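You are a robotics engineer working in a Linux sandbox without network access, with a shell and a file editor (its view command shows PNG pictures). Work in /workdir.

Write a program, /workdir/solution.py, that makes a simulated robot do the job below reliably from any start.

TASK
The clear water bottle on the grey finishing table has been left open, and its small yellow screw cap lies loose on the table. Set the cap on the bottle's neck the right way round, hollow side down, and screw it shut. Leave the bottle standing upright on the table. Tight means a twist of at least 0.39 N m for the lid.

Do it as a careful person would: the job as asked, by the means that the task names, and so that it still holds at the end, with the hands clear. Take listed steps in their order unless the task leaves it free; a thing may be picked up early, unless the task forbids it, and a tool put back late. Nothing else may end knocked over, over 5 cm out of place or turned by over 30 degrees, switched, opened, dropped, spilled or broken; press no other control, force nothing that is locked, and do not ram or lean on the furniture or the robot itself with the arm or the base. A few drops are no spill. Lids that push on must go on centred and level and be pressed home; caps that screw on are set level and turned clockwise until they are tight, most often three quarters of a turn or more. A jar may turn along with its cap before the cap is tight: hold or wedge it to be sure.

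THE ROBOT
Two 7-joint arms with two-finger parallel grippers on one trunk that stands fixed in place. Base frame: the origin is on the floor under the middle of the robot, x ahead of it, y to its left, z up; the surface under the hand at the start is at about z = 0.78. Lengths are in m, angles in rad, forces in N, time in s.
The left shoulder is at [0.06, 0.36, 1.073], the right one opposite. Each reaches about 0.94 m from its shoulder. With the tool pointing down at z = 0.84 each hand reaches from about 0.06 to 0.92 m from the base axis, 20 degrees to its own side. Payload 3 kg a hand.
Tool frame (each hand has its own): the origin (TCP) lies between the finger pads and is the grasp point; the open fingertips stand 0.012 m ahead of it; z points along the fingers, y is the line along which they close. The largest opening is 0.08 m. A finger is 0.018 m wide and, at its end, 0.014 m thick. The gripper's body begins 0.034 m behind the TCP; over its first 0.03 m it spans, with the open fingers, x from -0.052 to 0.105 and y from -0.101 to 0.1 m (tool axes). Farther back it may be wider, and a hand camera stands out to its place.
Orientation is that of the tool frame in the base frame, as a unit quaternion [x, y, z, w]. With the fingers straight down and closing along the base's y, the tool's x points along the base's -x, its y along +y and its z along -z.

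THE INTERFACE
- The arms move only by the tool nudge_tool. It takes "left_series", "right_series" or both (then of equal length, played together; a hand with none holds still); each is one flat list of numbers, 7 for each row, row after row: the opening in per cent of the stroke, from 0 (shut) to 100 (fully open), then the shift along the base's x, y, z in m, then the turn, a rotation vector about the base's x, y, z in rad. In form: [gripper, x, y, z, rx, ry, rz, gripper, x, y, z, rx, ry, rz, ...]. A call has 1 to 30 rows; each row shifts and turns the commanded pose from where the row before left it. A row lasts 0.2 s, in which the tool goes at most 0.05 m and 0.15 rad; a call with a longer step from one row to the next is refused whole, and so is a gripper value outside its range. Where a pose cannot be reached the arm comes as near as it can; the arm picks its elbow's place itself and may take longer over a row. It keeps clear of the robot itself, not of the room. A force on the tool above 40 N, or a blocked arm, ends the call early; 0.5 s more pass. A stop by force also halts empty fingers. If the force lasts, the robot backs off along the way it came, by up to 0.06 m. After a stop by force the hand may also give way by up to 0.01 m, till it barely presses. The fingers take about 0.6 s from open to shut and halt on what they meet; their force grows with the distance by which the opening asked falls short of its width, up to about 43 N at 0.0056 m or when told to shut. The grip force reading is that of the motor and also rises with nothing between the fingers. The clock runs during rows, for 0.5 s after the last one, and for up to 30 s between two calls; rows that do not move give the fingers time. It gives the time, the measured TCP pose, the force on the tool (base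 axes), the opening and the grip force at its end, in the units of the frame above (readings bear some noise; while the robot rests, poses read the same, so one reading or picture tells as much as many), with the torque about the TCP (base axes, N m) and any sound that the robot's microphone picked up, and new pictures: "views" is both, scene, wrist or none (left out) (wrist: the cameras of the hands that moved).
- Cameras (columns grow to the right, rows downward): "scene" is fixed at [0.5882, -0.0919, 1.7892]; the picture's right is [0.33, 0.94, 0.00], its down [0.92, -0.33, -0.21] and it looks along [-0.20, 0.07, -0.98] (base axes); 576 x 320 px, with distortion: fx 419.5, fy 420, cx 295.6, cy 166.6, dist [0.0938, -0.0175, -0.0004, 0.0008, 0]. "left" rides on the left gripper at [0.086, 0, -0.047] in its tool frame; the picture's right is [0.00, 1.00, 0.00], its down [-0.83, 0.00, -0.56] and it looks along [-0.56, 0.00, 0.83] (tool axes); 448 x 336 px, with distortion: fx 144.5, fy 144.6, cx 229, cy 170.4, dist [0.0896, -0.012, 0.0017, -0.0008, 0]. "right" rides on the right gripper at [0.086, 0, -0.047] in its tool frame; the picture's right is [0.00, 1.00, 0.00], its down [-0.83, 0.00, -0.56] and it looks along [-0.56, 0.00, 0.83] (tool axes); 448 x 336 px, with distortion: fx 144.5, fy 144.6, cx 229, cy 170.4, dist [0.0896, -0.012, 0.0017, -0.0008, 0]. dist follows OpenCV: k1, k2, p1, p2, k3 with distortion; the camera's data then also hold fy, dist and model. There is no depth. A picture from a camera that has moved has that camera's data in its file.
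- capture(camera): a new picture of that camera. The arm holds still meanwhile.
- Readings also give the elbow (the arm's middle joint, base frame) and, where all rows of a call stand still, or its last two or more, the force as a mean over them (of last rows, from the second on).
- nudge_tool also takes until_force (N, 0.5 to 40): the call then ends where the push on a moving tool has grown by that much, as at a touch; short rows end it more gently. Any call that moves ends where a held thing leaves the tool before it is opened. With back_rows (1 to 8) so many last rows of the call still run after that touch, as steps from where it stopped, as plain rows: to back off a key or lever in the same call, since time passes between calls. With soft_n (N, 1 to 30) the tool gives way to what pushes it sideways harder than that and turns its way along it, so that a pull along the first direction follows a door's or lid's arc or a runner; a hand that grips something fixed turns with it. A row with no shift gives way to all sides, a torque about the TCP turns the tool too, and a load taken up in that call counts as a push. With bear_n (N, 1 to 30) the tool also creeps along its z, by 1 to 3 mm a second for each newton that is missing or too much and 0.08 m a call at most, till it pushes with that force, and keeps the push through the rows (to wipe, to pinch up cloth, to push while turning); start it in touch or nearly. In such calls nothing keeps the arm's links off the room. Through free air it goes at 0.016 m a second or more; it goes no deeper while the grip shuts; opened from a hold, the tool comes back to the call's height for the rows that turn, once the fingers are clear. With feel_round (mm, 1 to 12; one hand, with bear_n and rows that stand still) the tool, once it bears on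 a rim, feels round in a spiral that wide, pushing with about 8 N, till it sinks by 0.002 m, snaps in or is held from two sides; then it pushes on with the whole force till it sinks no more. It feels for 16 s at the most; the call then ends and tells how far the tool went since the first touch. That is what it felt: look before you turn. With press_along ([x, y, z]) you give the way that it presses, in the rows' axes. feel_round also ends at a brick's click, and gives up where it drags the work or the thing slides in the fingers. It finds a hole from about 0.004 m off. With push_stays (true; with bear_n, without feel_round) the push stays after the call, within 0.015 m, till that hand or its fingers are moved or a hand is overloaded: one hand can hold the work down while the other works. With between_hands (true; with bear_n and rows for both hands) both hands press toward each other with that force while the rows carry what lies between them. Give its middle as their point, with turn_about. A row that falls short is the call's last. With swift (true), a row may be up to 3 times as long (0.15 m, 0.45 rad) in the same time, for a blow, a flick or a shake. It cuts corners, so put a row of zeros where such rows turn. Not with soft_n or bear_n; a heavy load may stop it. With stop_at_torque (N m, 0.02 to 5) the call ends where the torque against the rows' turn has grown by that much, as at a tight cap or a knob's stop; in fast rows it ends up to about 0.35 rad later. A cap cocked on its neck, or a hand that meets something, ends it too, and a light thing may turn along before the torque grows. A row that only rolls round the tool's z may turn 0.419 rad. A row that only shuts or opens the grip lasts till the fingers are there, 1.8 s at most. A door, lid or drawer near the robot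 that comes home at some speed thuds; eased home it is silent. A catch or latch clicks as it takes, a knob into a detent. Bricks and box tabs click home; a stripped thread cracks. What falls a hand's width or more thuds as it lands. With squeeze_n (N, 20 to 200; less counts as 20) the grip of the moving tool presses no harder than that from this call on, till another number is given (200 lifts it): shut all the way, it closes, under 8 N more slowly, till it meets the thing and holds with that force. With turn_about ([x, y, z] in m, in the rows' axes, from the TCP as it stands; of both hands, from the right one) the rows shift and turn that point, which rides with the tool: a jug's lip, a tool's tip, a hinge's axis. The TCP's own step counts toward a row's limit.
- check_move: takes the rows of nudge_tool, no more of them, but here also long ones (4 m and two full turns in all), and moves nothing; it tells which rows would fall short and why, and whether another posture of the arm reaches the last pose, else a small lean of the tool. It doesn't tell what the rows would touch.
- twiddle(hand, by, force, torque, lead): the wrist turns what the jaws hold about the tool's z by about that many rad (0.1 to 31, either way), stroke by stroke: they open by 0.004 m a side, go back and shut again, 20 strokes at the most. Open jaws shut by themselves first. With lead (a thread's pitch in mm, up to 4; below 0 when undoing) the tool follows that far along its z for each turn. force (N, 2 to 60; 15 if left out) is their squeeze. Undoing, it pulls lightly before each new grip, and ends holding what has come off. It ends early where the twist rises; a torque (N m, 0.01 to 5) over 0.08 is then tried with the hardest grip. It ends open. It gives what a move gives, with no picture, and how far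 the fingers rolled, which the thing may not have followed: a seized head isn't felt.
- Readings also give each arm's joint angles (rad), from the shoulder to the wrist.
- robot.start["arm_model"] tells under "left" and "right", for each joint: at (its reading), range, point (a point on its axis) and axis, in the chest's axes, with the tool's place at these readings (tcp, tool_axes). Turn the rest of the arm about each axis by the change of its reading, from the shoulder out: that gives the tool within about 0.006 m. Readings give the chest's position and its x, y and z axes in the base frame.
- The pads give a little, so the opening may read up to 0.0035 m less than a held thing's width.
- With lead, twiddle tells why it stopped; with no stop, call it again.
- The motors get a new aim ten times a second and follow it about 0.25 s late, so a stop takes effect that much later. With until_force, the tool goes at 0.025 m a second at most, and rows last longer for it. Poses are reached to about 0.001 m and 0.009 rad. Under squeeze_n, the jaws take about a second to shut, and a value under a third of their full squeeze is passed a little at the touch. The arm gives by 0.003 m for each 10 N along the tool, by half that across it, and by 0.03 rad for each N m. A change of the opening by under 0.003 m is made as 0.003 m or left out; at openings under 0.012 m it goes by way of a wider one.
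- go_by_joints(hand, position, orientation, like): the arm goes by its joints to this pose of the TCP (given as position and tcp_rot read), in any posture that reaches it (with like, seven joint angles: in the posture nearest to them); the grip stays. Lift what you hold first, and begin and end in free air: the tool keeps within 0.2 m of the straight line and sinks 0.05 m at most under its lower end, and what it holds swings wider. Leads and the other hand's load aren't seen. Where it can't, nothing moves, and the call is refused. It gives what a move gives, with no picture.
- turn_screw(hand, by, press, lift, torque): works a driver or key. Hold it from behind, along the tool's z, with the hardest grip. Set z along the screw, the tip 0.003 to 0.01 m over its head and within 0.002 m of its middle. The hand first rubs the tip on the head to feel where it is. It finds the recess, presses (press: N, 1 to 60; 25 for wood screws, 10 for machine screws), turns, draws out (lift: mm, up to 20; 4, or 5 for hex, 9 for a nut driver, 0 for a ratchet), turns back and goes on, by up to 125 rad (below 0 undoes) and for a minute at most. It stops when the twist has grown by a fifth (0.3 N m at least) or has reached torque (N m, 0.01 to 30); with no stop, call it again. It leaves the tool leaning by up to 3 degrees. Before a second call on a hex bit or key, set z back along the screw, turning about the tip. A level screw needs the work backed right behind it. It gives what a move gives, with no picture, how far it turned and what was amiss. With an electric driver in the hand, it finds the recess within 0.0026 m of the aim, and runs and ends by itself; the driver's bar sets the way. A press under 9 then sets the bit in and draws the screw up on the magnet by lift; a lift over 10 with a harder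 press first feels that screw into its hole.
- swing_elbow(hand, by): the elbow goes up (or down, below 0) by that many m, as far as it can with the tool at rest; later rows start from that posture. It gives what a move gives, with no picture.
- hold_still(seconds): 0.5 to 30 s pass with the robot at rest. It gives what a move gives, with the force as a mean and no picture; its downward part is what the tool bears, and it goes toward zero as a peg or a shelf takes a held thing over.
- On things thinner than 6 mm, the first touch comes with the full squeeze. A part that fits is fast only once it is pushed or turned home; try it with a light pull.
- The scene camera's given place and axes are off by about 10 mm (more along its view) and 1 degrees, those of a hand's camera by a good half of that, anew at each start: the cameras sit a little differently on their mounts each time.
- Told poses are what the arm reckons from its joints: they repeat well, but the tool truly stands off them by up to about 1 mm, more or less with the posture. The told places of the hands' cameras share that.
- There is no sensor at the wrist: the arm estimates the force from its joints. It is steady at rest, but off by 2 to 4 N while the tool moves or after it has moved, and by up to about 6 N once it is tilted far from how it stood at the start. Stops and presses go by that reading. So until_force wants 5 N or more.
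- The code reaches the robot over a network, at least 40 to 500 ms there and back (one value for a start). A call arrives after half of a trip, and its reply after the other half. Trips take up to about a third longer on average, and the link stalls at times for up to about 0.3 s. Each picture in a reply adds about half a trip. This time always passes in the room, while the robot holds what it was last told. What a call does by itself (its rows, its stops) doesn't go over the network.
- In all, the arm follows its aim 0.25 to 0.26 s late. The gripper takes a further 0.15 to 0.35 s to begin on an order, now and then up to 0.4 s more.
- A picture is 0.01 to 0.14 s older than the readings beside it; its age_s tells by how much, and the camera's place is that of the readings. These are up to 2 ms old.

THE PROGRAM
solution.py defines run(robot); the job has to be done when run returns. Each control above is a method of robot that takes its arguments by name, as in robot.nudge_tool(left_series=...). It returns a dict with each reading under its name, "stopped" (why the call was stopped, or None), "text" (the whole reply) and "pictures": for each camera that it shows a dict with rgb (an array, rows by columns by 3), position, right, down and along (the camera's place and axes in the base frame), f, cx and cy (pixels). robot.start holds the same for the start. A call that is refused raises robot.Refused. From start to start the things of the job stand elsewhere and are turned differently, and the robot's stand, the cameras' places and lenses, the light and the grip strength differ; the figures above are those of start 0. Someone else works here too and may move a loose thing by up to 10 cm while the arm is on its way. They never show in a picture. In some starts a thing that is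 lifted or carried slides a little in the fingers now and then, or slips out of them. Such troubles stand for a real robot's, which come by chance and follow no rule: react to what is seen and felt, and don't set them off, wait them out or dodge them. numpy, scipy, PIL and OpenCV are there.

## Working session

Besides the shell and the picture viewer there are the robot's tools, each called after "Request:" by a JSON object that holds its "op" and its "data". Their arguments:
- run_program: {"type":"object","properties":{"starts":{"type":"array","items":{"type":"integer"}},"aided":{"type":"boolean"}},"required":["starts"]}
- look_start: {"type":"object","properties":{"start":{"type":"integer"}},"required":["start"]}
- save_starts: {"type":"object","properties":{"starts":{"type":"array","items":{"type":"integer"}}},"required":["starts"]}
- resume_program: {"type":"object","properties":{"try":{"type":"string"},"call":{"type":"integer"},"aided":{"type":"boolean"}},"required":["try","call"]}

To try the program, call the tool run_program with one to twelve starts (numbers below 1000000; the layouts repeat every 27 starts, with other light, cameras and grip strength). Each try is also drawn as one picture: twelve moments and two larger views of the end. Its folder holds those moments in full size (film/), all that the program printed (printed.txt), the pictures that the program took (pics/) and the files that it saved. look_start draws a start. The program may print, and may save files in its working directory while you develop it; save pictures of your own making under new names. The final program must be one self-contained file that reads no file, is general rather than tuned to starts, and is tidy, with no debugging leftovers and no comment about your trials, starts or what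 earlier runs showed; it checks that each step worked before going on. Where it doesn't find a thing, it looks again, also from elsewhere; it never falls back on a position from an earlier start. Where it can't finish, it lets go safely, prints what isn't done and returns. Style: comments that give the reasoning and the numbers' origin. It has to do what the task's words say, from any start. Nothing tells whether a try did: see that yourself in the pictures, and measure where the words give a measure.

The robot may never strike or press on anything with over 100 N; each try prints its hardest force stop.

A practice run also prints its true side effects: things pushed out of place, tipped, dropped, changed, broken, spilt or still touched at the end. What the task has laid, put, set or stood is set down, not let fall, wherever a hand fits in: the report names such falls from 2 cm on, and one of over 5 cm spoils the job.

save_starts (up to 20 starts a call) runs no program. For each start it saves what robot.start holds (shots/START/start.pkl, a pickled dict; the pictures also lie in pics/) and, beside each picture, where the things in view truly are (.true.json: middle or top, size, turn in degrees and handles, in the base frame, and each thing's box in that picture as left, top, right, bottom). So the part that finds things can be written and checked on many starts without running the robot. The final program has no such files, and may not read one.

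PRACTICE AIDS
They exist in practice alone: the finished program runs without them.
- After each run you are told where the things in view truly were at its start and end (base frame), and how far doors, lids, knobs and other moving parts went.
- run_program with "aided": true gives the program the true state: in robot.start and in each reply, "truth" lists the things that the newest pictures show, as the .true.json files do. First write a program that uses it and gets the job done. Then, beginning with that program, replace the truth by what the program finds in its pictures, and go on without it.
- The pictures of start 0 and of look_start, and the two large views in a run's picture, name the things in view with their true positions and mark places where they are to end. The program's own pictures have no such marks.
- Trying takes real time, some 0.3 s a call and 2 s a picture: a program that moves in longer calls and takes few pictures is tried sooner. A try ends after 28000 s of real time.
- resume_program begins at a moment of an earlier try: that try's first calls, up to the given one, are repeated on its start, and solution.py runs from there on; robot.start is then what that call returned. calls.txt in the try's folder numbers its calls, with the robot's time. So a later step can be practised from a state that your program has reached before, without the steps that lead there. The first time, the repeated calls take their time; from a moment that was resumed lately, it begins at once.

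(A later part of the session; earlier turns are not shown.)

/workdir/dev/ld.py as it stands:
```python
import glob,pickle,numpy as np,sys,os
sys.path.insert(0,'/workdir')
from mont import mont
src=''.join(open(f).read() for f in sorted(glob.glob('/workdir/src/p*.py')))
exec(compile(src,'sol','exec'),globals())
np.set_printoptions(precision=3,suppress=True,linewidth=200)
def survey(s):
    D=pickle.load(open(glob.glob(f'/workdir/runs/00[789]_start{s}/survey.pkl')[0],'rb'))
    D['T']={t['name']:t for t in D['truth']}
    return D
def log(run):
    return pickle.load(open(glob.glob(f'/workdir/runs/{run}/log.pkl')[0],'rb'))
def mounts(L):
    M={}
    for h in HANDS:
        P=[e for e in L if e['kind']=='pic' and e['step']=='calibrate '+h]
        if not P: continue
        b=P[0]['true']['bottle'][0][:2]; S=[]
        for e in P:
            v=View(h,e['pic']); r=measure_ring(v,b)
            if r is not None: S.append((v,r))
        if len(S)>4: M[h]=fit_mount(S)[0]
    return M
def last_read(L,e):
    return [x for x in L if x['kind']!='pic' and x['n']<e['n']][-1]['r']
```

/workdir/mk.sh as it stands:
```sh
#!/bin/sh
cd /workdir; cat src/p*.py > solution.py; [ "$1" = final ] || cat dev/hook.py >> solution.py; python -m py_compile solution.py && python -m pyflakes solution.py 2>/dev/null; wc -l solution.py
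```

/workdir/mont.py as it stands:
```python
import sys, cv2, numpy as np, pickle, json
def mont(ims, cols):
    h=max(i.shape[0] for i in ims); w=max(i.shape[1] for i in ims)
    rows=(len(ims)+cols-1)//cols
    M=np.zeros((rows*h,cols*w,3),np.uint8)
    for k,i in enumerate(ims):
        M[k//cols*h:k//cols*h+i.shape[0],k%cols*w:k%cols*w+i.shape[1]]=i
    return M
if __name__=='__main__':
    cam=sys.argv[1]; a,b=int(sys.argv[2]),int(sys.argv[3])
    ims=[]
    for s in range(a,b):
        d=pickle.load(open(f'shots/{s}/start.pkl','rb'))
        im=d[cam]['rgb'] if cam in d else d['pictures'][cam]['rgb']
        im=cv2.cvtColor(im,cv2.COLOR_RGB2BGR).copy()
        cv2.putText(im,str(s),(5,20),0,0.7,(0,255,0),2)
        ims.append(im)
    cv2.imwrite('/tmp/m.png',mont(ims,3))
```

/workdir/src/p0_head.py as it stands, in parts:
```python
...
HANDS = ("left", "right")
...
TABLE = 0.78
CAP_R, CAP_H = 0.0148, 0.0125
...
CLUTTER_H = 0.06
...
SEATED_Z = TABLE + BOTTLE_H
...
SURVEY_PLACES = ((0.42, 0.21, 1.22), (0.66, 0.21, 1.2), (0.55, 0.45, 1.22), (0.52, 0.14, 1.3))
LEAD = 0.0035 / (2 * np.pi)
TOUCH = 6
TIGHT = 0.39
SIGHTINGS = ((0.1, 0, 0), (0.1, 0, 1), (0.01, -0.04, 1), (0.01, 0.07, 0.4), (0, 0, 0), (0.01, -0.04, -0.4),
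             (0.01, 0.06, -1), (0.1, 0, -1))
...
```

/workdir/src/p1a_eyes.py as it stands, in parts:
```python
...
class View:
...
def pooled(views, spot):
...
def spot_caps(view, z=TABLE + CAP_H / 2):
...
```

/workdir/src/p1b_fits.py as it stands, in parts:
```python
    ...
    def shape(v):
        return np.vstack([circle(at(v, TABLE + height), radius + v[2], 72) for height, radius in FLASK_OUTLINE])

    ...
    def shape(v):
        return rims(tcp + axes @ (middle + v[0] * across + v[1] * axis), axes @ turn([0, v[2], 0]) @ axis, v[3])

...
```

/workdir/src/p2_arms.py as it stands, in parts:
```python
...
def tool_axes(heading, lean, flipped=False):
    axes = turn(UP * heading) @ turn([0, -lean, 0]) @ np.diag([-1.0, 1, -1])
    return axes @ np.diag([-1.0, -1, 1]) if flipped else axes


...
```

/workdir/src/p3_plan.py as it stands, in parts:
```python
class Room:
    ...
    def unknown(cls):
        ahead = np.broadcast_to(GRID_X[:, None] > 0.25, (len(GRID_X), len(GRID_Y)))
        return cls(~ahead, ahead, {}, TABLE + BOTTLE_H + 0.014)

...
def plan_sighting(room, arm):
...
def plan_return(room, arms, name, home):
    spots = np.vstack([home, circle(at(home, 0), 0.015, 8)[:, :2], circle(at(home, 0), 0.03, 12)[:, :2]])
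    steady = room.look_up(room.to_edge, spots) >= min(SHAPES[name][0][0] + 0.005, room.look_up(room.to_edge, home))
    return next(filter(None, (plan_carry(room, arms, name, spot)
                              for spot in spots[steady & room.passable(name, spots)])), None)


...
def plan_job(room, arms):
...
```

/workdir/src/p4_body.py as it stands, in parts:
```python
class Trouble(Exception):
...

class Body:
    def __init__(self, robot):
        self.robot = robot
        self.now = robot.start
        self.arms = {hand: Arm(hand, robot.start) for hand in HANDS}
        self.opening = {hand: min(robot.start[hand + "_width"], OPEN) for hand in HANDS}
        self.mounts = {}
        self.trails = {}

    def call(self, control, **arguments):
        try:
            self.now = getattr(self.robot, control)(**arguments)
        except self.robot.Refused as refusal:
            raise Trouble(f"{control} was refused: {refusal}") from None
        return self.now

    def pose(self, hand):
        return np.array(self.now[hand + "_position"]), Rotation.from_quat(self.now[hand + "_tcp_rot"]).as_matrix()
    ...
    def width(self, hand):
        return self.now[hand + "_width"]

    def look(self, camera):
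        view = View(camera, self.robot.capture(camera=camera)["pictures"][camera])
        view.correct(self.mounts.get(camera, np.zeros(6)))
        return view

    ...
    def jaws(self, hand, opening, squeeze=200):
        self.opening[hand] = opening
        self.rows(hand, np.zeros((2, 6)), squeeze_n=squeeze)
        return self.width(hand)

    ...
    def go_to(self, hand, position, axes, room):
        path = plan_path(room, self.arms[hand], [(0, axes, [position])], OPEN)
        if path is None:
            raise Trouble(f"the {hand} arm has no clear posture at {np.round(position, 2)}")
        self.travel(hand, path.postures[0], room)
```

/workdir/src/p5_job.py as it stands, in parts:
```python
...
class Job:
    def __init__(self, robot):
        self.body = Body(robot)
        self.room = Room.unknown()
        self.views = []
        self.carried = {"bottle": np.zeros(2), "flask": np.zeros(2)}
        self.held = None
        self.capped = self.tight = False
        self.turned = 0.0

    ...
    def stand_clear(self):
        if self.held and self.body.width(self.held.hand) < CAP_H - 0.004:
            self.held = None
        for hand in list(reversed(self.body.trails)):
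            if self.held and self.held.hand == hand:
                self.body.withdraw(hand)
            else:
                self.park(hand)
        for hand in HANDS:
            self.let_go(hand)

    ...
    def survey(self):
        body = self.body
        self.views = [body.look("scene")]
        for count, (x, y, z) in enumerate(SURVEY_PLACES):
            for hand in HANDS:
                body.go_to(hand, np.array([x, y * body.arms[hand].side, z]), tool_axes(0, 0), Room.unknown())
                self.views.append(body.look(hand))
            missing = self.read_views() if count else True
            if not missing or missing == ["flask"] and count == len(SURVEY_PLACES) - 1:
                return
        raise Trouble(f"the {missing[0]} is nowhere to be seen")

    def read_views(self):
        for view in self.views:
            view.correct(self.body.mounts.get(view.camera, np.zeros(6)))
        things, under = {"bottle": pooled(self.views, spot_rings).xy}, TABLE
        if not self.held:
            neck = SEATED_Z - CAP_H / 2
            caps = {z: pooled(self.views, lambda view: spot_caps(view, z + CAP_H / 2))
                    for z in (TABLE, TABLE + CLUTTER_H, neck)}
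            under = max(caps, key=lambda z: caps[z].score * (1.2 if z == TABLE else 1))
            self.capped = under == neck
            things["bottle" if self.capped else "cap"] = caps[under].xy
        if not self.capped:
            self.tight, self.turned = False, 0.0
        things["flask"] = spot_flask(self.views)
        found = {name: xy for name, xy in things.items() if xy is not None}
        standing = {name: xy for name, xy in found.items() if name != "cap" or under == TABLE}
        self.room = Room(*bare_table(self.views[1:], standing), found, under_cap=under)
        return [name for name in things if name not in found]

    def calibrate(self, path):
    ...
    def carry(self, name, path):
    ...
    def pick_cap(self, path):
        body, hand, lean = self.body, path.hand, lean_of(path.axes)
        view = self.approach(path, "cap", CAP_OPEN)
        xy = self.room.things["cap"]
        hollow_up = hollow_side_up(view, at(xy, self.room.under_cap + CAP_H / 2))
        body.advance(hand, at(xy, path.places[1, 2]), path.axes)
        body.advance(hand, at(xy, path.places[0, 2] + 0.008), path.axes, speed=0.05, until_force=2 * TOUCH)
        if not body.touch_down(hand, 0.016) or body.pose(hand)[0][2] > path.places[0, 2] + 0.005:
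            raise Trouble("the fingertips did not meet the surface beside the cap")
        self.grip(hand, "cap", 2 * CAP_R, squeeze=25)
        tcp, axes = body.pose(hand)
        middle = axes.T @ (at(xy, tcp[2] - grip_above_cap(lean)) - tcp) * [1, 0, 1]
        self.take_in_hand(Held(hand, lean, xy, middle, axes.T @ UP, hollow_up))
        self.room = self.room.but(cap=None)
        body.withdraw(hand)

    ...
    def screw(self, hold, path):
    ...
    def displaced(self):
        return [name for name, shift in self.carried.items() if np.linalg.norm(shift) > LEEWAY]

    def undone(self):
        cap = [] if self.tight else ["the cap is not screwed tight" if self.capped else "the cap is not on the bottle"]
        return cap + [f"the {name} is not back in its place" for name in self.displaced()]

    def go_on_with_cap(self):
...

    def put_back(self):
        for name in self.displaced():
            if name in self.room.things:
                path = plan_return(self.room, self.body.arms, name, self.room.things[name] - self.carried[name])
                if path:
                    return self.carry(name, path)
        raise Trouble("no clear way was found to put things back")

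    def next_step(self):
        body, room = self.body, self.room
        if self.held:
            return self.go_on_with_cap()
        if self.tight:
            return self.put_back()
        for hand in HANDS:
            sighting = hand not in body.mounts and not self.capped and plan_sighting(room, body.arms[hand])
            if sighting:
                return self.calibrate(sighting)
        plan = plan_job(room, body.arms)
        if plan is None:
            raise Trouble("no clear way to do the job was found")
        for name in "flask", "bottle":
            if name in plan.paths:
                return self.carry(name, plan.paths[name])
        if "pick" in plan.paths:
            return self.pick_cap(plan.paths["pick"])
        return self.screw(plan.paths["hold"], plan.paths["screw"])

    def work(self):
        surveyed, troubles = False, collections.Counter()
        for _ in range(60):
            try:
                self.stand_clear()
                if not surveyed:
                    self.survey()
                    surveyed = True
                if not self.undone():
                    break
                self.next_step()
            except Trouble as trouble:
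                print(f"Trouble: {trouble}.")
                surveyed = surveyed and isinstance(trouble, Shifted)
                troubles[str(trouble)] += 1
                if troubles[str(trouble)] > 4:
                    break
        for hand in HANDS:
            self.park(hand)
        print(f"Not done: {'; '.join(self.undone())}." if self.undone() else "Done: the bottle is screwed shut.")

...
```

```bash
cd /workdir && head -20 runs/016_start82/printed.txt; cat dev/th.py dev/tl.py; sed -n 60,80p runs/016_start82/calls.txt | cut -c1-250; cd dev; python th.py 016_start82 64 74 left
```

```text
> [0 t=0] survey 
> [11 t=14] calibrate left 36mm lean 20
   mount n=8 [-5.3 -2.3 -6.9 -5.8  6.1 -8. ] miss 0.40px [ 1.  -0.2]
> [34 t=53] calibrate right 45mm lean 0
   mount n=8 [-1.1 -2.1 -8.   0.8  3.1  0.2] miss 0.41px [0.7 0.3]
> [55 t=88] pick_cap left 44mm lean 25
   measure_cap #63 [0.7355 0.1535] err [0.5 0.5]mm (0.2, 1.0)
   touch #66 True [0.7356 0.153  0.7957] model 781.9
   held #68 prior [-3.7 -0.   6.6] fit [ 1.3 -5.3 -2.6  0.4] [-7.1  0.  10.9] s1.00 true [-4.7 -0.5  7.5] tilt 0
   ## cap [0.711 0.153 0.846] -> [0.527 0.289 0.792] tilt 108 at call 71 t=121.5
   ## call 71 nudge_tool stopped: stopped in row 11 (left hand): the held thing left the tool; the commanded pose is now the measured one
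   ## call 71 heard: thud
Trouble: the left hand was stopped: stopped in row 11 (left hand): the held thing left the tool; the commanded pose is now the measured one.
> [71 t=122] survey 
   ## call 73 heard: thud
> [87 t=146] seat_cap left 49mm lean 25
   measure_ring #95 [ 0.684  -0.1322] err [ 1.  -0.2]mm (14.9, 1.0)
   held #96 prior [-3.7 -0.   6.6] fit [-1.9  1.4  1.6  0.7] False s0.08 true [-310.2 -392.3  202.5] tilt 108
Trouble: the cap cannot be made out between the fingers.
> [101 t=173] screw right 35mm lean -90 left 47mm lean 20
from ld import *
run,a,b=sys.argv[1],int(sys.argv[2]),int(sys.argv[3]); h=sys.argv[4]
for e in log(run)['log']:
    if a<=e['n']<=b and e['kind']!='pic':
        r=e['r']; T={t['name']:t for t in r.get('truth',[])}; p=np.array(r[h+'_position']); A=Rotation.from_quat(r[h+'_tcp_rot']).as_matrix()
        l=T.get(sys.argv[5] if len(sys.argv)>5 else 'lid')
        print(e['n'],e['kind'][:5],r['time'],p,'w',r[h+'_width'],r[h+'_grasp_force'],l and (np.round(A.T@(np.array(l['centre'])-p)*1e3,1),l['tilt'],l['yaw']),(r['stopped'] or '')[:30])
from ld import *
run,a,b=sys.argv[1],int(sys.argv[2]),int(sys.argv[3]); h=sys.argv[4]
for e in log(run)['log']:
    if a<=e['n']<=b:
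        if e['kind']=='pic': print(e['n'],'pic',e['cam']); continue
        r=e['r']; T={t['name'][:5]:(t['centre'],t['tilt'],t['yaw']) for t in r.get('truth',[]) if t['name'] in('lid','water bottle')}
        print(e['n'],e['kind'][:5],r['time'],r[h+'_position'],'F',r[h+'_force'],'T',r[h+'_wrist_torque'],'w',r[h+'_width'],r[h+'_grasp_force'],T,(r['stopped'] or '')[:40])
60 101.8 s go_by_joints
61 104.1 s go_by_joints
62 107.2 s nudge_tool
63 107.7 s capture
64 109.5 s nudge_tool
65 111.0 s nudge_tool
66 113.0 s nudge_tool
67 115.3 s nudge_tool
68 115.7 s capture
69 117.1 s nudge_tool
70 118.7 s nudge_tool
71 121.5 s nudge_tool
72 122.1 s capture
73 124.4 s go_by_joints
74 126.5 s go_by_joints
75 128.5 s go_by_joints
76 130.4 s go_by_joints
77 132.5 s go_by_joints
78 133.0 s capture
79 135.2 s go_by_joints
80 137.1 s go_by_joints
64 nudge 109.5 [0.735 0.153 0.814] w 0.0559 0.0 (array([-12. ,   0. ,  25.3]), 0, -133.0) 
65 nudge 111.0 [0.736 0.153 0.802] w 0.0559 0.0 (array([-7.2,  0.2, 14.3]), 0, -133.0) 
66 nudge 113.0 [0.736 0.153 0.796] w 0.0559 0.2 (array([-4.6,  0.1,  8.6]), 0, -133.0) stopped in row 5 (left hand): 
67 nudge 115.3 [0.736 0.153 0.796] w 0.0307 24.7 (array([-4.7, -0.5,  7.5]), 0, -133.0) 
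69 nudge 117.1 [0.735 0.153 0.814] w 0.0307 25.0 (array([-5.1, -0.1,  8.1]), 1, -134.0) 
70 nudge 118.7 [0.713 0.153 0.855] w 0.0307 24.0 (array([-5.1,  0.3,  7.3]), 1, -133.0) 
71 nudge 121.5 [0.714 0.152 1.107] w 0.0226 0.0 (array([-307. , -128.2,  204.6]), 108, -78.0) stopped in row 11 (left hand):
73 go_by 124.4 [0.665 0.166 1.141] w 0.0 0.0 None 
74 go_by 126.5 [0.61  0.178 1.168] w 0.0 0.1 None 
```

View /workdir/runs/016_start82/film.png

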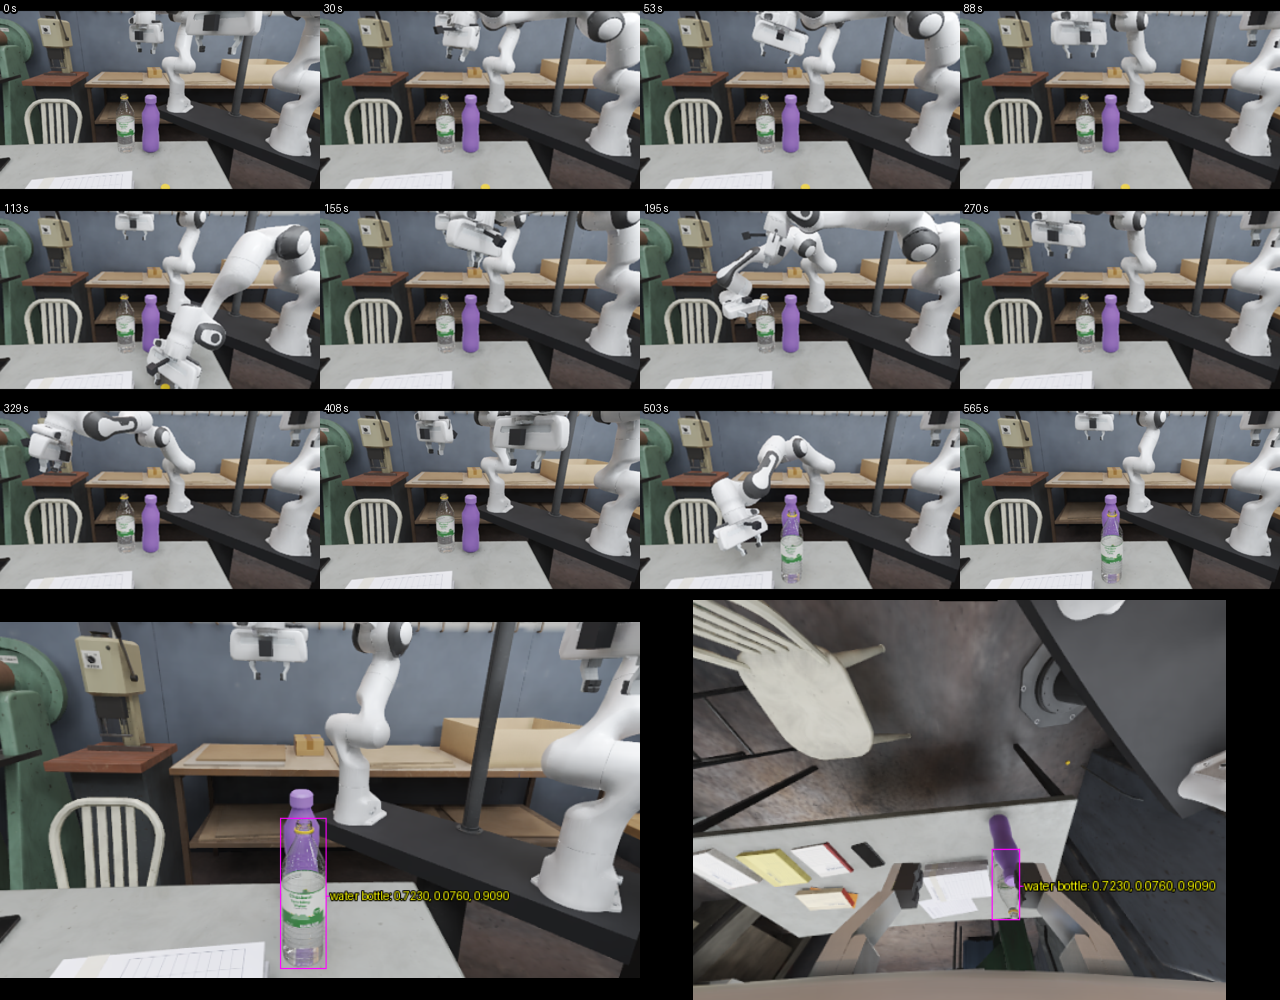

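```bash
cd /workdir && grep -n "##\|^>" runs/013_start82/printed.txt | head -30; echo; grep -n "##\|^>" runs/013_start84/printed.txt | head -50; cd dev; python - <<'E'
from ld import *
L=log('016_start82')['log']
for e in L:
    if e['n'] in (67,69,70,71): print(e['n'], {k:(v if not k.endswith('series') else len(v)//7) for k,v in e['args'].items()}); print(e['r']['text'][:900]); 
E
```

```text
1:> [0 t=0] survey 
2:> [15 t=26] calibrate left 36mm lean 20
4:> [37 t=64] calibrate right 45mm lean 0
6:> [58 t=100] pick_cap left 45mm lean 25
9:> [71 t=129] seat_cap left 52mm lean 25
28:> [141 t=227] survey 
29:   ## cap [0.423 0.376 1.241] -> [0.433 0.294 1.227] tilt 21 at call 143 t=230.1
30:   ## cap [0.433 0.294 1.227] -> [0.424 0.211 1.211] tilt 20 at call 144 t=232.1
31:   ## cap [0.424 0.211 1.211] -> [0.546 0.207 1.222] tilt 20 at call 149 t=239.3
32:   ## cap [0.546 0.207 1.222] -> [0.664 0.21  1.191] tilt 20 at call 150 t=241.0
33:   ## cap [0.664 0.211 1.191] -> [0.553 0.315 1.24 ] tilt 21 at call 155 t=249.6
34:   ## cap [0.553 0.315 1.24 ] -> [0.422 0.378 1.241] tilt 20 at call 156 t=251.5
35:> [158 t=256] lay_cap 
36:   ## cap [0.735 0.153 0.805] -> [0.735 0.153 0.788] tilt 4 at call 164 t=271.6
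38:> [170 t=288] pick_cap left 44mm lean 25
41:   ## cap [0.735 0.154 0.804] -> [0.646 0.148 0.787] tilt 179 at call 182 t=312.0
42:   ## call 182 nudge_tool stopped: stopped in row 4 (left hand): the held thing left the tool; the commanded pose is now the measured one
44:> [186 t=324] survey 
46:> [204 t=357] survey 
47:> [221 t=386] pick_cap right 43mm lean 0
50:> [231 t=413] survey 
51:> [248 t=444] pick_cap right 43mm lean 0
54:> [258 t=469] survey 
55:> [275 t=500] pick_cap right 43mm lean 0
58:> [285 t=526] survey 
59:> [302 t=556] pick_cap right 43mm lean 0
62:> [312 t=581] survey 
63:> [329 t=612] pick_cap right 43mm lean 0

1:> [0 t=0] survey 
2:> [16 t=23] calibrate left 36mm lean 20
4:> [38 t=55] calibrate right 45mm lean 0
6:> [61 t=88] pick_cap left 47mm lean 35
9:   ## cap [0.722 0.217 0.843] -> [0.695 0.279 0.787] tilt 180 at call 75 t=113.6
10:   ## call 75 nudge_tool stopped: stopped in row 8 (left hand): the held thing left the tool; the commanded pose is now the measured one
12:> [80 t=122] survey 
13:> [98 t=147] pick_cap left 60mm lean 15
16:> [111 t=171] seat_cap left 118mm lean 15
17:   ## cap [0.702 0.286 1.101] -> [0.739 0.203 0.787] tilt 180 at call 112 t=172.7
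18:   ## call 112 go_by_joints stopped: stopped (left hand): the held thing left the tool; the commanded pose is now the measured one
19:   ## call 112 heard: thud
21:> [115 t=179] survey 
22:> [133 t=207] pick_cap left 42mm lean 25
25:   ## cap [0.733 0.223 0.847] -> [0.75  0.226 0.786] tilt 0 at call 147 t=230.7
26:   ## call 147 nudge_tool stopped: stopped in row 12 (left hand): the held thing left the tool; the commanded pose is now the measured one
27:   ## call 147 heard: thud
29:> [152 t=240] survey 
30:> [170 t=267] pick_cap left 48mm lean 25
33:> [184 t=293] seat_cap left 115mm lean 25
34:   ## call 185 go_by_joints stopped: stopped (left hand): the held thing left the tool; the commanded pose is now the measured one
35:   ## call 185 heard: thud
37:   ## cap [ 0.748 -0.015  0.796] -> [0.769 0.007 0.786] tilt 180 at call 186 t=296.1
38:> [190 t=304] survey 
39:> [208 t=332] carry bottle right 103mm lean 0
41:   ## bottle [ 0.674 -0.097  0.909] -> [ 0.675 -0.097  0.926] tilt 0 at call 218 t=366.5
42:   ## bottle [ 0.675 -0.097  0.926] -> [ 0.774 -0.198  0.926] tilt 1 at call 219 t=370.7
43:   ## bottle [ 0.774 -0.198  0.926] -> [ 0.775 -0.197  0.909] tilt 1 at call 220 t=373.8
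45:> [225 t=384] pick_cap right 37mm lean 25
48:> [239 t=410] seat_cap right 109mm lean 25
67:   ## call 309 go_by_joints stopped: stopped (right hand): the held thing left the tool; the commanded pose is now the measured one
68:   ## call 309 heard: thud
70:   ## call 310 heard: thud, thud
71:> [310 t=489] survey 
72:> [328 t=515] pick_cap right 102mm lean 0
75:> [339 t=533] survey 
76:> [357 t=560] pick_cap right 102mm lean 0
67 {'left_series': 2, 'squeeze_n': 25}
time: 115.3
left_position: [0.7361, 0.1534, 0.7958]
left_tcp_rot: [0.976, -0.018, 0.215, 0.001]
left_force: [-3.1, 0.9, -0.6]
left_mean force: [-3.09, 0.97, 0.09]
left_wrist_torque: [-0.08, -0.52, 0.06]
left_width: 0.0307
left_grasp_force: 24.7
left_joint angles: [0.356, 0.777, -0.093, 1.827, -0.401, 0.133, -2.487]
left_elbow: [0.3251, 0.2699, 1.241]
right_position: [0.4196, -0.3797, 1.25]
right_tcp_rot: [-0.344, 0.939, 0.001, 0.0]
right_force: [-0.7, -0.4, 1.4]
right_mean force: [-0.66, -0.48, 1.36]
right_wrist_torque: [-0.02, -0.03, 0.01]
right_width: 0.0801
right_grasp_force: 0.0
right_joint angles: [0.007, -0.609, -0.044, 2.192, -0.023, 1.557, -0.73]
right_elbow: [-0.053, -0.3639, 1.379]
left joints allow a turn about the tool's z of: [1.571, -5.585]
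chest position: [0.0001, -0.0001, 1.073]
chest axes: [[1.0, 0.0, 0.0], [0.0, 1.0, 0.0], [0.0, 0.0, 1.0]]
69 {'left_series': 1}
time: 117.1
left_position: [0.7352, 0.1529, 0.8135]
left_tcp_rot: [0.976, -0.021, 0.215, 0.008]
left_force: [-2.7, 1.5, -1.0]
left_wrist_torque: [-0.19, -0.35, -0.15]
left_width: 0.0307
left_grasp_force: 25.0
left_joint angles: [0.323, 0.733, -0.058, 1.85, -0.401, 0.15, -2.512]
left_elbow: [0.3199, 0.278, 1.253]
right_position: [0.4196, -0.38, 1.2499]
right_tcp_rot: [-0.344, 0.939, 0.001, 0.0]
right_force: [-0.3, -0.1, 1.5]
right_wrist_torque: [-0.02, 0.01, 0.03]
right_width: 0.0801
right_grasp_force: 0.1
right_joint angles: [0.007, -0.609, -0.044, 2.192, -0.023, 1.557, -0.731]
right_elbow: [-0.053, -0.3639, 1.379]
left joints allow a turn about the tool's z of: [1.571, -5.585]
chest position: [0.0002, -0.0001, 1.073]
chest axes: [[1.0, 0.0, -0.0001], [0.0, 1.0, 0.0], [0.0001, 0.0, 1.0]]
70 {'left_series': 2}
time: 118.7
left_position: [0.7125, 0.1533, 0.8548]
left_tcp_rot: [0.976, -0.016, 0.219, 0.005]
left_force: [-2.2, -0.1, -1.3]
left_wrist_torque: [0.2, -0.43, 0.04]
left_width: 0.0307
left_grasp_force: 24.0
left_joint angles: [0.351, 0.595, -0.075, 1.969, -0.424, 0.166, -2.473]
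left_elbow: [0.2921, 0.281, 1.2881]
right_position: [0.4195, -0.3797, 1.25]
right_tcp_rot: [-0.344, 0.939, 0.001, 0.0]
right_force: [-1.0, -0.7, 0.3]
right_wrist_torque: [0.02, -0.06, 0.0]
right_width: 0.0801
right_grasp_force: 0.1
right_joint angles: [0.007, -0.609, -0.044, 2.192, -0.023, 1.557, -0.73]
right_elbow: [-0.053, -0.3639, 1.379]
left joints allow a turn about the tool's z of: [1.571, -5.585]
chest position: [0.0, -0.0001, 1.073]
chest axes: [[1.0, 0.0, 0.0001], [0.0, 1.0, 0.0], [-0.0001, 0.0, 1.0]]
71 {'left_series': 11}
time: 121.5
left_position: [0.7137, 0.1522, 1.1066]
left_tcp_rot: [0.976, -0.018, 0.217, 0.001]
left_force: [-2.9, 0.8, -0.9]
left_wrist_torque: [-0.1, -0.41, -0.17]
left_width: 0.0226
left_grasp_force: 0.0
left_joint angles: [0.209, 0.202, 0.124, 1.854, -0.239, 0.681, -2.698]
left_elbow: [0.1981, 0.32, 1.3661]
right_position: [0.4196, -0.3798, 1.25]
right_tcp_rot: [-0.344, 0.939, 0.001, 0.0]
right_force: [-1.7, 0.1, 0.0]
right_wrist_torque: [-0.1, -0.1, -0.03]
right_width: 0.0801
right_grasp_force: 0.2
right_joint angles: [0.007, -0.609, -0.044, 2.192, -0.023, 1.557, -0.73]
right_elbow: [-0.053, -0.3639, 1.379]
left joints allow a turn about the tool's z of: [1.047, -4.887]
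chest position: [0.0002, -0.0001, 1.073]
chest axes: [[1.0, 0.0, -0.0001], [0.0, 1.0, 0.0], [0.0001, 0.0, 1.0]]
heard: thud
stopped in row 11 (left hand): the held thing left the tool; the commanded pose is now the m
```

```bash
cd /workdir/dev && python - <<'E'
from ld import *
L=log('016_start82')['log']
for lo,hi in ((72,87),(136,149),(231,244)):
    P=[e for e in L if e['kind']=='pic' and lo<e['n']<=hi]
    for e in P:
        v=View(e['cam'],e['pic'])
        print(e['n'],e['cam'],[[(np.round(xy,3).tolist(),round(s,2)) for xy,s in spot_caps(v,z+CAP_H/2)] for z in (TABLE,TABLE+CLUTTER_H,SEATED_Z-CAP_H/2)])
    print()
from PIL import Image
P=[e for e in L if e['kind']=='pic' and 136<e['n']<=159]
ims=[np.asarray(e['pic']['rgb'])[...,:3] for e in P]
H=max(i.shape[0] for i in ims); W=max(i.shape[1] for i in ims)
M=np.zeros((H*2,W*3,3),np.uint8)
for k,i in enumerate(ims[:6]): M[k//3*H:k//3*H+i.shape[0],k%3*W:k%3*W+i.shape[1]]=i
Image.fromarray(M).save('/tmp/m.png')
E
```

```text
78 left [[([0.997, -0.435], 0.15)], [([0.915, -0.354], 0.22)], [([0.869, -0.018], 0.12)]]
81 right [[], [], [([0.873, -0.243], 0.13)]]
84 left [[], [], [([0.978, -0.006], 0.13)]]
87 right [[], [], [([0.959, -0.354], 0.22), ([0.981, -0.241], 0.17)]]

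137 scene [[], [], [([0.674, -0.132], 0.23)]]
140 left [[([0.998, -0.434], 0.19)], [([0.915, -0.354], 0.24)], []]
143 right [[], [], [([0.875, -0.243], 0.12)]]
146 left [[], [], []]
149 right [[], [], [([0.961, -0.355], 0.22), ([0.982, -0.241], 0.15)]]

232 scene [[], [], [([0.671, -0.137], 0.2)]]
235 left [[([0.996, -0.436], 0.14)], [([0.914, -0.355], 0.23)], []]
238 right [[], [], [([0.837, -0.364], 0.21), ([0.874, -0.244], 0.13)]]
241 left [[], [], []]
244 right [[], [], [([0.982, -0.24], 0.15)]]
```

View /tmp/m.png

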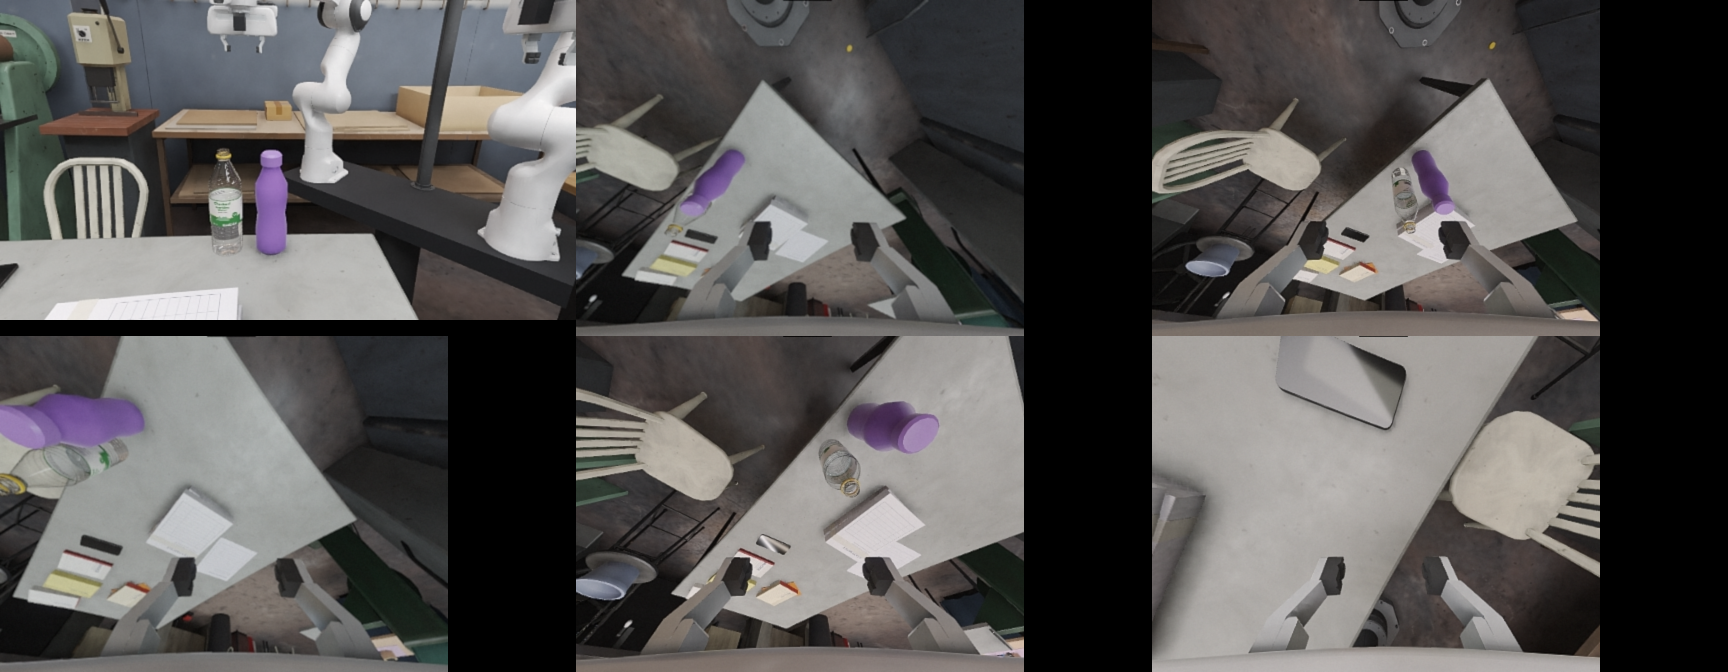

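```bash
cd /workdir/dev && cat t5.py; python - <<'E'
from ld import *
for s in range(54,81):
    D=survey(s)
    if s==54: print(D.keys())
    break
E
```

```text
from ld import *
import time
out={}
ims=[]
for s in range(54,81):
    D=survey(s); V=[View(p['cam'],p) for p in D['views']]; T=D['T']
    caps=pooled(sum([spot_caps(v) for v in V],[]))
    th=dict(bottle=np.array(T['water bottle']['centre'][:2]),flask=np.array(T['drink flask']['centre'][:2]),cap=np.array(T['lid']['centre'][:2]) if 'lid' in T else caps[0][0])
    bare,table=bare_table([v for v in V if v.camera!='scene'],th)
    out[s%27]=dict(th=th,bare=bare,table=table,start=D['reads'][0])
    im=np.dstack([bare*140+table*60]*3).astype(np.uint8)
    px=lambda p:(int((p[1]-GRID_Y[0])/CELL),int((p[0]-GRID_X[0])/CELL))
    for n,c in (('bottle',(255,0,0)),('flask',(255,0,255)),('cap',(0,200,255))): cv2.circle(im,px(th[n]),int(SHAPES[n][0][0]/CELL),c,3)
    cv2.putText(im,str(s%27),(5,50),0,2,(0,255,0),3)
    ims.append(cv2.resize(im,None,fx=.36,fy=.36,interpolation=cv2.INTER_AREA))
    print(s%27,[round(c[1],2) for c in caps[:3]],end='; ')
cv2.imwrite('/tmp/m.png',mont(ims,6))
pickle.dump(out,open('rooms.pkl','wb'))
dict_keys(['views', 'reads', 'truth', 'T'])
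```

```bash
cd /workdir/dev && python - <<'E'
from ld import *
for s in range(54,81):
    D=survey(s); V=[View(p['cam'],p) for p in D['views']]; T=D['T']
    out=[]
    for z in (TABLE,TABLE+CLUTTER_H,SEATED_Z-CAP_H/2):
        f=pooled(V,lambda v:spot_caps(v,z+CAP_H/2)); out.append(round(f.score,2))
    r=pooled(V,spot_rings)
    best=max([sc for v in V if v.camera!='scene' for xy,sc in spot_caps(v)]+[0])
    print(s%27,len(V),out,'best single %.2f'%best,'ring %.2f'%r.score)
E
```

```text
0 7 [np.float64(1.46), np.float64(0.67), np.float64(0.23)] best single 0.52 ring 0.58
1 7 [np.float64(2.02), np.float64(0.6), np.float64(0.16)] best single 0.39 ring 0.54
2 7 [np.float64(1.36), np.float64(0.51), np.float64(0.19)] best single 0.27 ring 0.30
3 7 [np.float64(1.45), np.float64(0.56), np.float64(0.4)] best single 0.35 ring 0.35
4 7 [np.float64(1.43), np.float64(0.77), np.float64(0.18)] best single 0.48 ring 0.28
5 7 [np.float64(1.32), np.float64(0.79), np.float64(0.2)] best single 0.52 ring 0.85
6 7 [np.float64(0.94), np.float64(0.53), np.float64(0.22)] best single 0.29 ring 0.19
7 7 [np.float64(1.63), np.float64(0.54), np.float64(0.2)] best single 0.36 ring 0.38
8 7 [np.float64(0.95), np.float64(0.48), np.float64(0.33)] best single 0.30 ring 1.08
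9 7 [np.float64(1.65), np.float64(0.59), np.float64(0.33)] best single 0.32 ring 0.30
10 7 [np.float64(1.63), np.float64(0.59), np.float64(0.24)] best single 0.37 ring 0.57
11 7 [np.float64(1.31), np.float64(0.53), np.float64(0.24)] best single 0.53 ring 0.23
12 7 [np.float64(1.54), np.float64(0.72), np.float64(0.18)] best single 0.40 ring 0.34
13 7 [np.float64(0.78), np.float64(0.37), np.float64(0.3)] best single 0.38 ring 0.22
14 7 [np.float64(1.92), np.float64(0.78), np.float64(0.42)] best single 0.39 ring 0.53
15 7 [np.float64(2.31), np.float64(0.59), np.float64(0.23)] best single 0.58 ring 0.45
16 7 [np.float64(0.9), np.float64(0.45), np.float64(0.29)] best single 0.24 ring 0.57
17 7 [np.float64(1.19), np.float64(0.65), np.float64(0.27)] best single 0.35 ring 0.27
18 7 [np.float64(1.18), np.float64(0.84), np.float64(0.21)] best single 0.44 ring 0.24
19 7 [np.float64(1.44), np.float64(0.6), np.float64(0.24)] best single 0.49 ring 0.43
20 7 [np.float64(0.94), np.float64(0.7), np.float64(0.13)] best single 0.52 ring 0.28
21 7 [np.float64(1.32), np.float64(0.55), np.float64(0.57)] best single 0.52 ring 0.39
22 7 [np.float64(1.92), np.float64(0.6), np.float64(0.21)] best single 0.37 ring 0.35
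23 7 [np.float64(1.59), np.float64(0.73), np.float64(0.1)] best single 0.54 ring 0.33
24 7 [np.float64(1.42), np.float64(0.51), np.float64(0.21)] best single 0.28 ring 0.59
25 7 [np.float64(1.3), np.float64(0.43), np.float64(0.2)] best single 0.37 ring 0.45
26 7 [np.float64(1.45), np.float64(0.74), np.float64(0.23)] best single 0.49 ring 0.30
```

```bash
cd /workdir && python - <<'E'
import re
p='src/p5_job.py'; s=open(p).read()
def rep(a,b):
    global s
    assert s.count(a)==1,a
    s=s.replace(a,b)
rep("""        self.views = []
        self.carried""","""        self.views, self.surveys, self.surveyed = [], 0, False
        self.carried""")
rep("""        if self.held and self.body.width(self.held.hand) < CAP_H - 0.004:
            self.held = None
""","""        if self.held and abs(self.body.jaws(self.held.hand, 0, CAP_SQUEEZE) - 2 * CAP_R) > 0.004:
            self.held, self.surveyed = None, False
""")
s=s.replace("squeeze=25","CAP_SQUEEZE")
rep("""        self.views = [body.look("scene")]
        for count, (x, y, z) in enumerate(SURVEY_PLACES):
            for hand in HANDS:
                body.go_to(hand, np.array([x, y * body.arms[hand].side, z]), tool_axes(0, 0), Room.unknown())
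                self.views.append(body.look(hand))
            missing = self.read_views() if count else True
            if not missing or missing == ["flask"] and count == len(SURVEY_PLACES) - 1:
                return
        raise Trouble(f"the {missing[0]} is nowhere to be seen")
""","""        self.views, heading = [body.look("scene")], (0, -0.5, 0.5)[self.surveys % 3]
        self.surveys += 1
        for count, (x, y, z) in enumerate(SURVEY_PLACES):
            for hand in HANDS:
                side = body.arms[hand].side
                body.go_to(hand, np.array([x, y * side, z]), tool_axes(heading * side, 0), Room.unknown())
                self.views.append(body.look(hand))
            if count and not self.read_views():
                break
        if "bottle" not in self.room.things:
            raise Trouble("the bottle is nowhere to be seen")
        self.surveyed = True
""")
rep("""            self.capped = under == neck
            things["bottle" if self.capped else "cap"] = caps[under].xy
""","""            sure = caps[under].score > (0.45 if len(self.views) <= 2 * len(SURVEY_PLACES) else 0.27)
            self.capped = sure and under == neck
            things["bottle" if self.capped else "cap"] = caps[under].xy if sure else None
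""")
i=s.index("    def put_back(self):")
s=s[:i]+'''    def next_step(self):
        body, room = self.body, self.room
        if self.held:
            return self.go_on_with_cap()
        if not self.capped and "cap" not in room.things:
            raise Trouble("the cap is nowhere to be seen")
        for hand in HANDS:
            sighting = hand not in body.mounts and not self.capped and plan_sighting(room, body.arms[hand])
            if sighting:
                return self.calibrate(sighting)
        plan = plan_job(room, body.arms)
        if plan is None:
            raise Trouble("no clear way to do the job was found")
        for name in "flask", "bottle":
            if name in plan.paths:
                return self.carry(name, plan.paths[name])
        if "pick" in plan.paths:
            return self.pick_cap(plan.paths["pick"])
        return self.screw(plan.paths["hold"], plan.paths["screw"])

    def put_back(self):
        if self.held:
            self.held = self.held._replace(looked=None)
            return self.go_on_with_cap()
        for name in self.displaced():
            if name in self.room.things:
                path = plan_return(self.room, self.body.arms, name, self.room.things[name] - self.carried[name])
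                if path:
                    return self.carry(name, path)
        raise Trouble("no clear way was found to put things back")

    def persist(self, step, finished):
        troubles = collections.Counter()
        for _ in range(60):
            try:
                self.stand_clear()
                if finished():
                    return
                if self.surveyed:
                    step()
                else:
                    self.survey()
            except Trouble as trouble:
                print(f"Trouble: {trouble}.")
                self.surveyed &= isinstance(trouble, Shifted)
                if not isinstance(trouble, Dropped):
                    troubles[str(trouble)] += 1
                if troubles[str(trouble)] > 3:
                    return

    def work(self):
        self.persist(self.next_step, lambda: self.tight)
        self.persist(self.put_back, lambda: not self.held and not self.displaced())
        print(f"Not done: {'; '.join(self.undone())}." if self.undone() else "Done: the bottle is screwed shut.")


def run(robot):
    Job(robot).work()
'''
open(p,'w').write(s)
p='src/p4_body.py'; s=open(p).read()
rep('''class Body:''','''class Dropped(Trouble):
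    pass


class Body:''')
rep('''from None
        return self.now''','''from None
        if "left the tool" in (self.now["stopped"] or ""):
            raise Dropped("what was held has left the fingers")
        return self.now''')
open(p,'w').write(s)
p='src/p0_head.py'; s=open(p).read()
rep("TOUCH = 6\n","TOUCH = 6\nCAP_SQUEEZE = 25\n")
open(p,'w').write(s)
E
./mk.sh
```

```text
1343 solution.py
```

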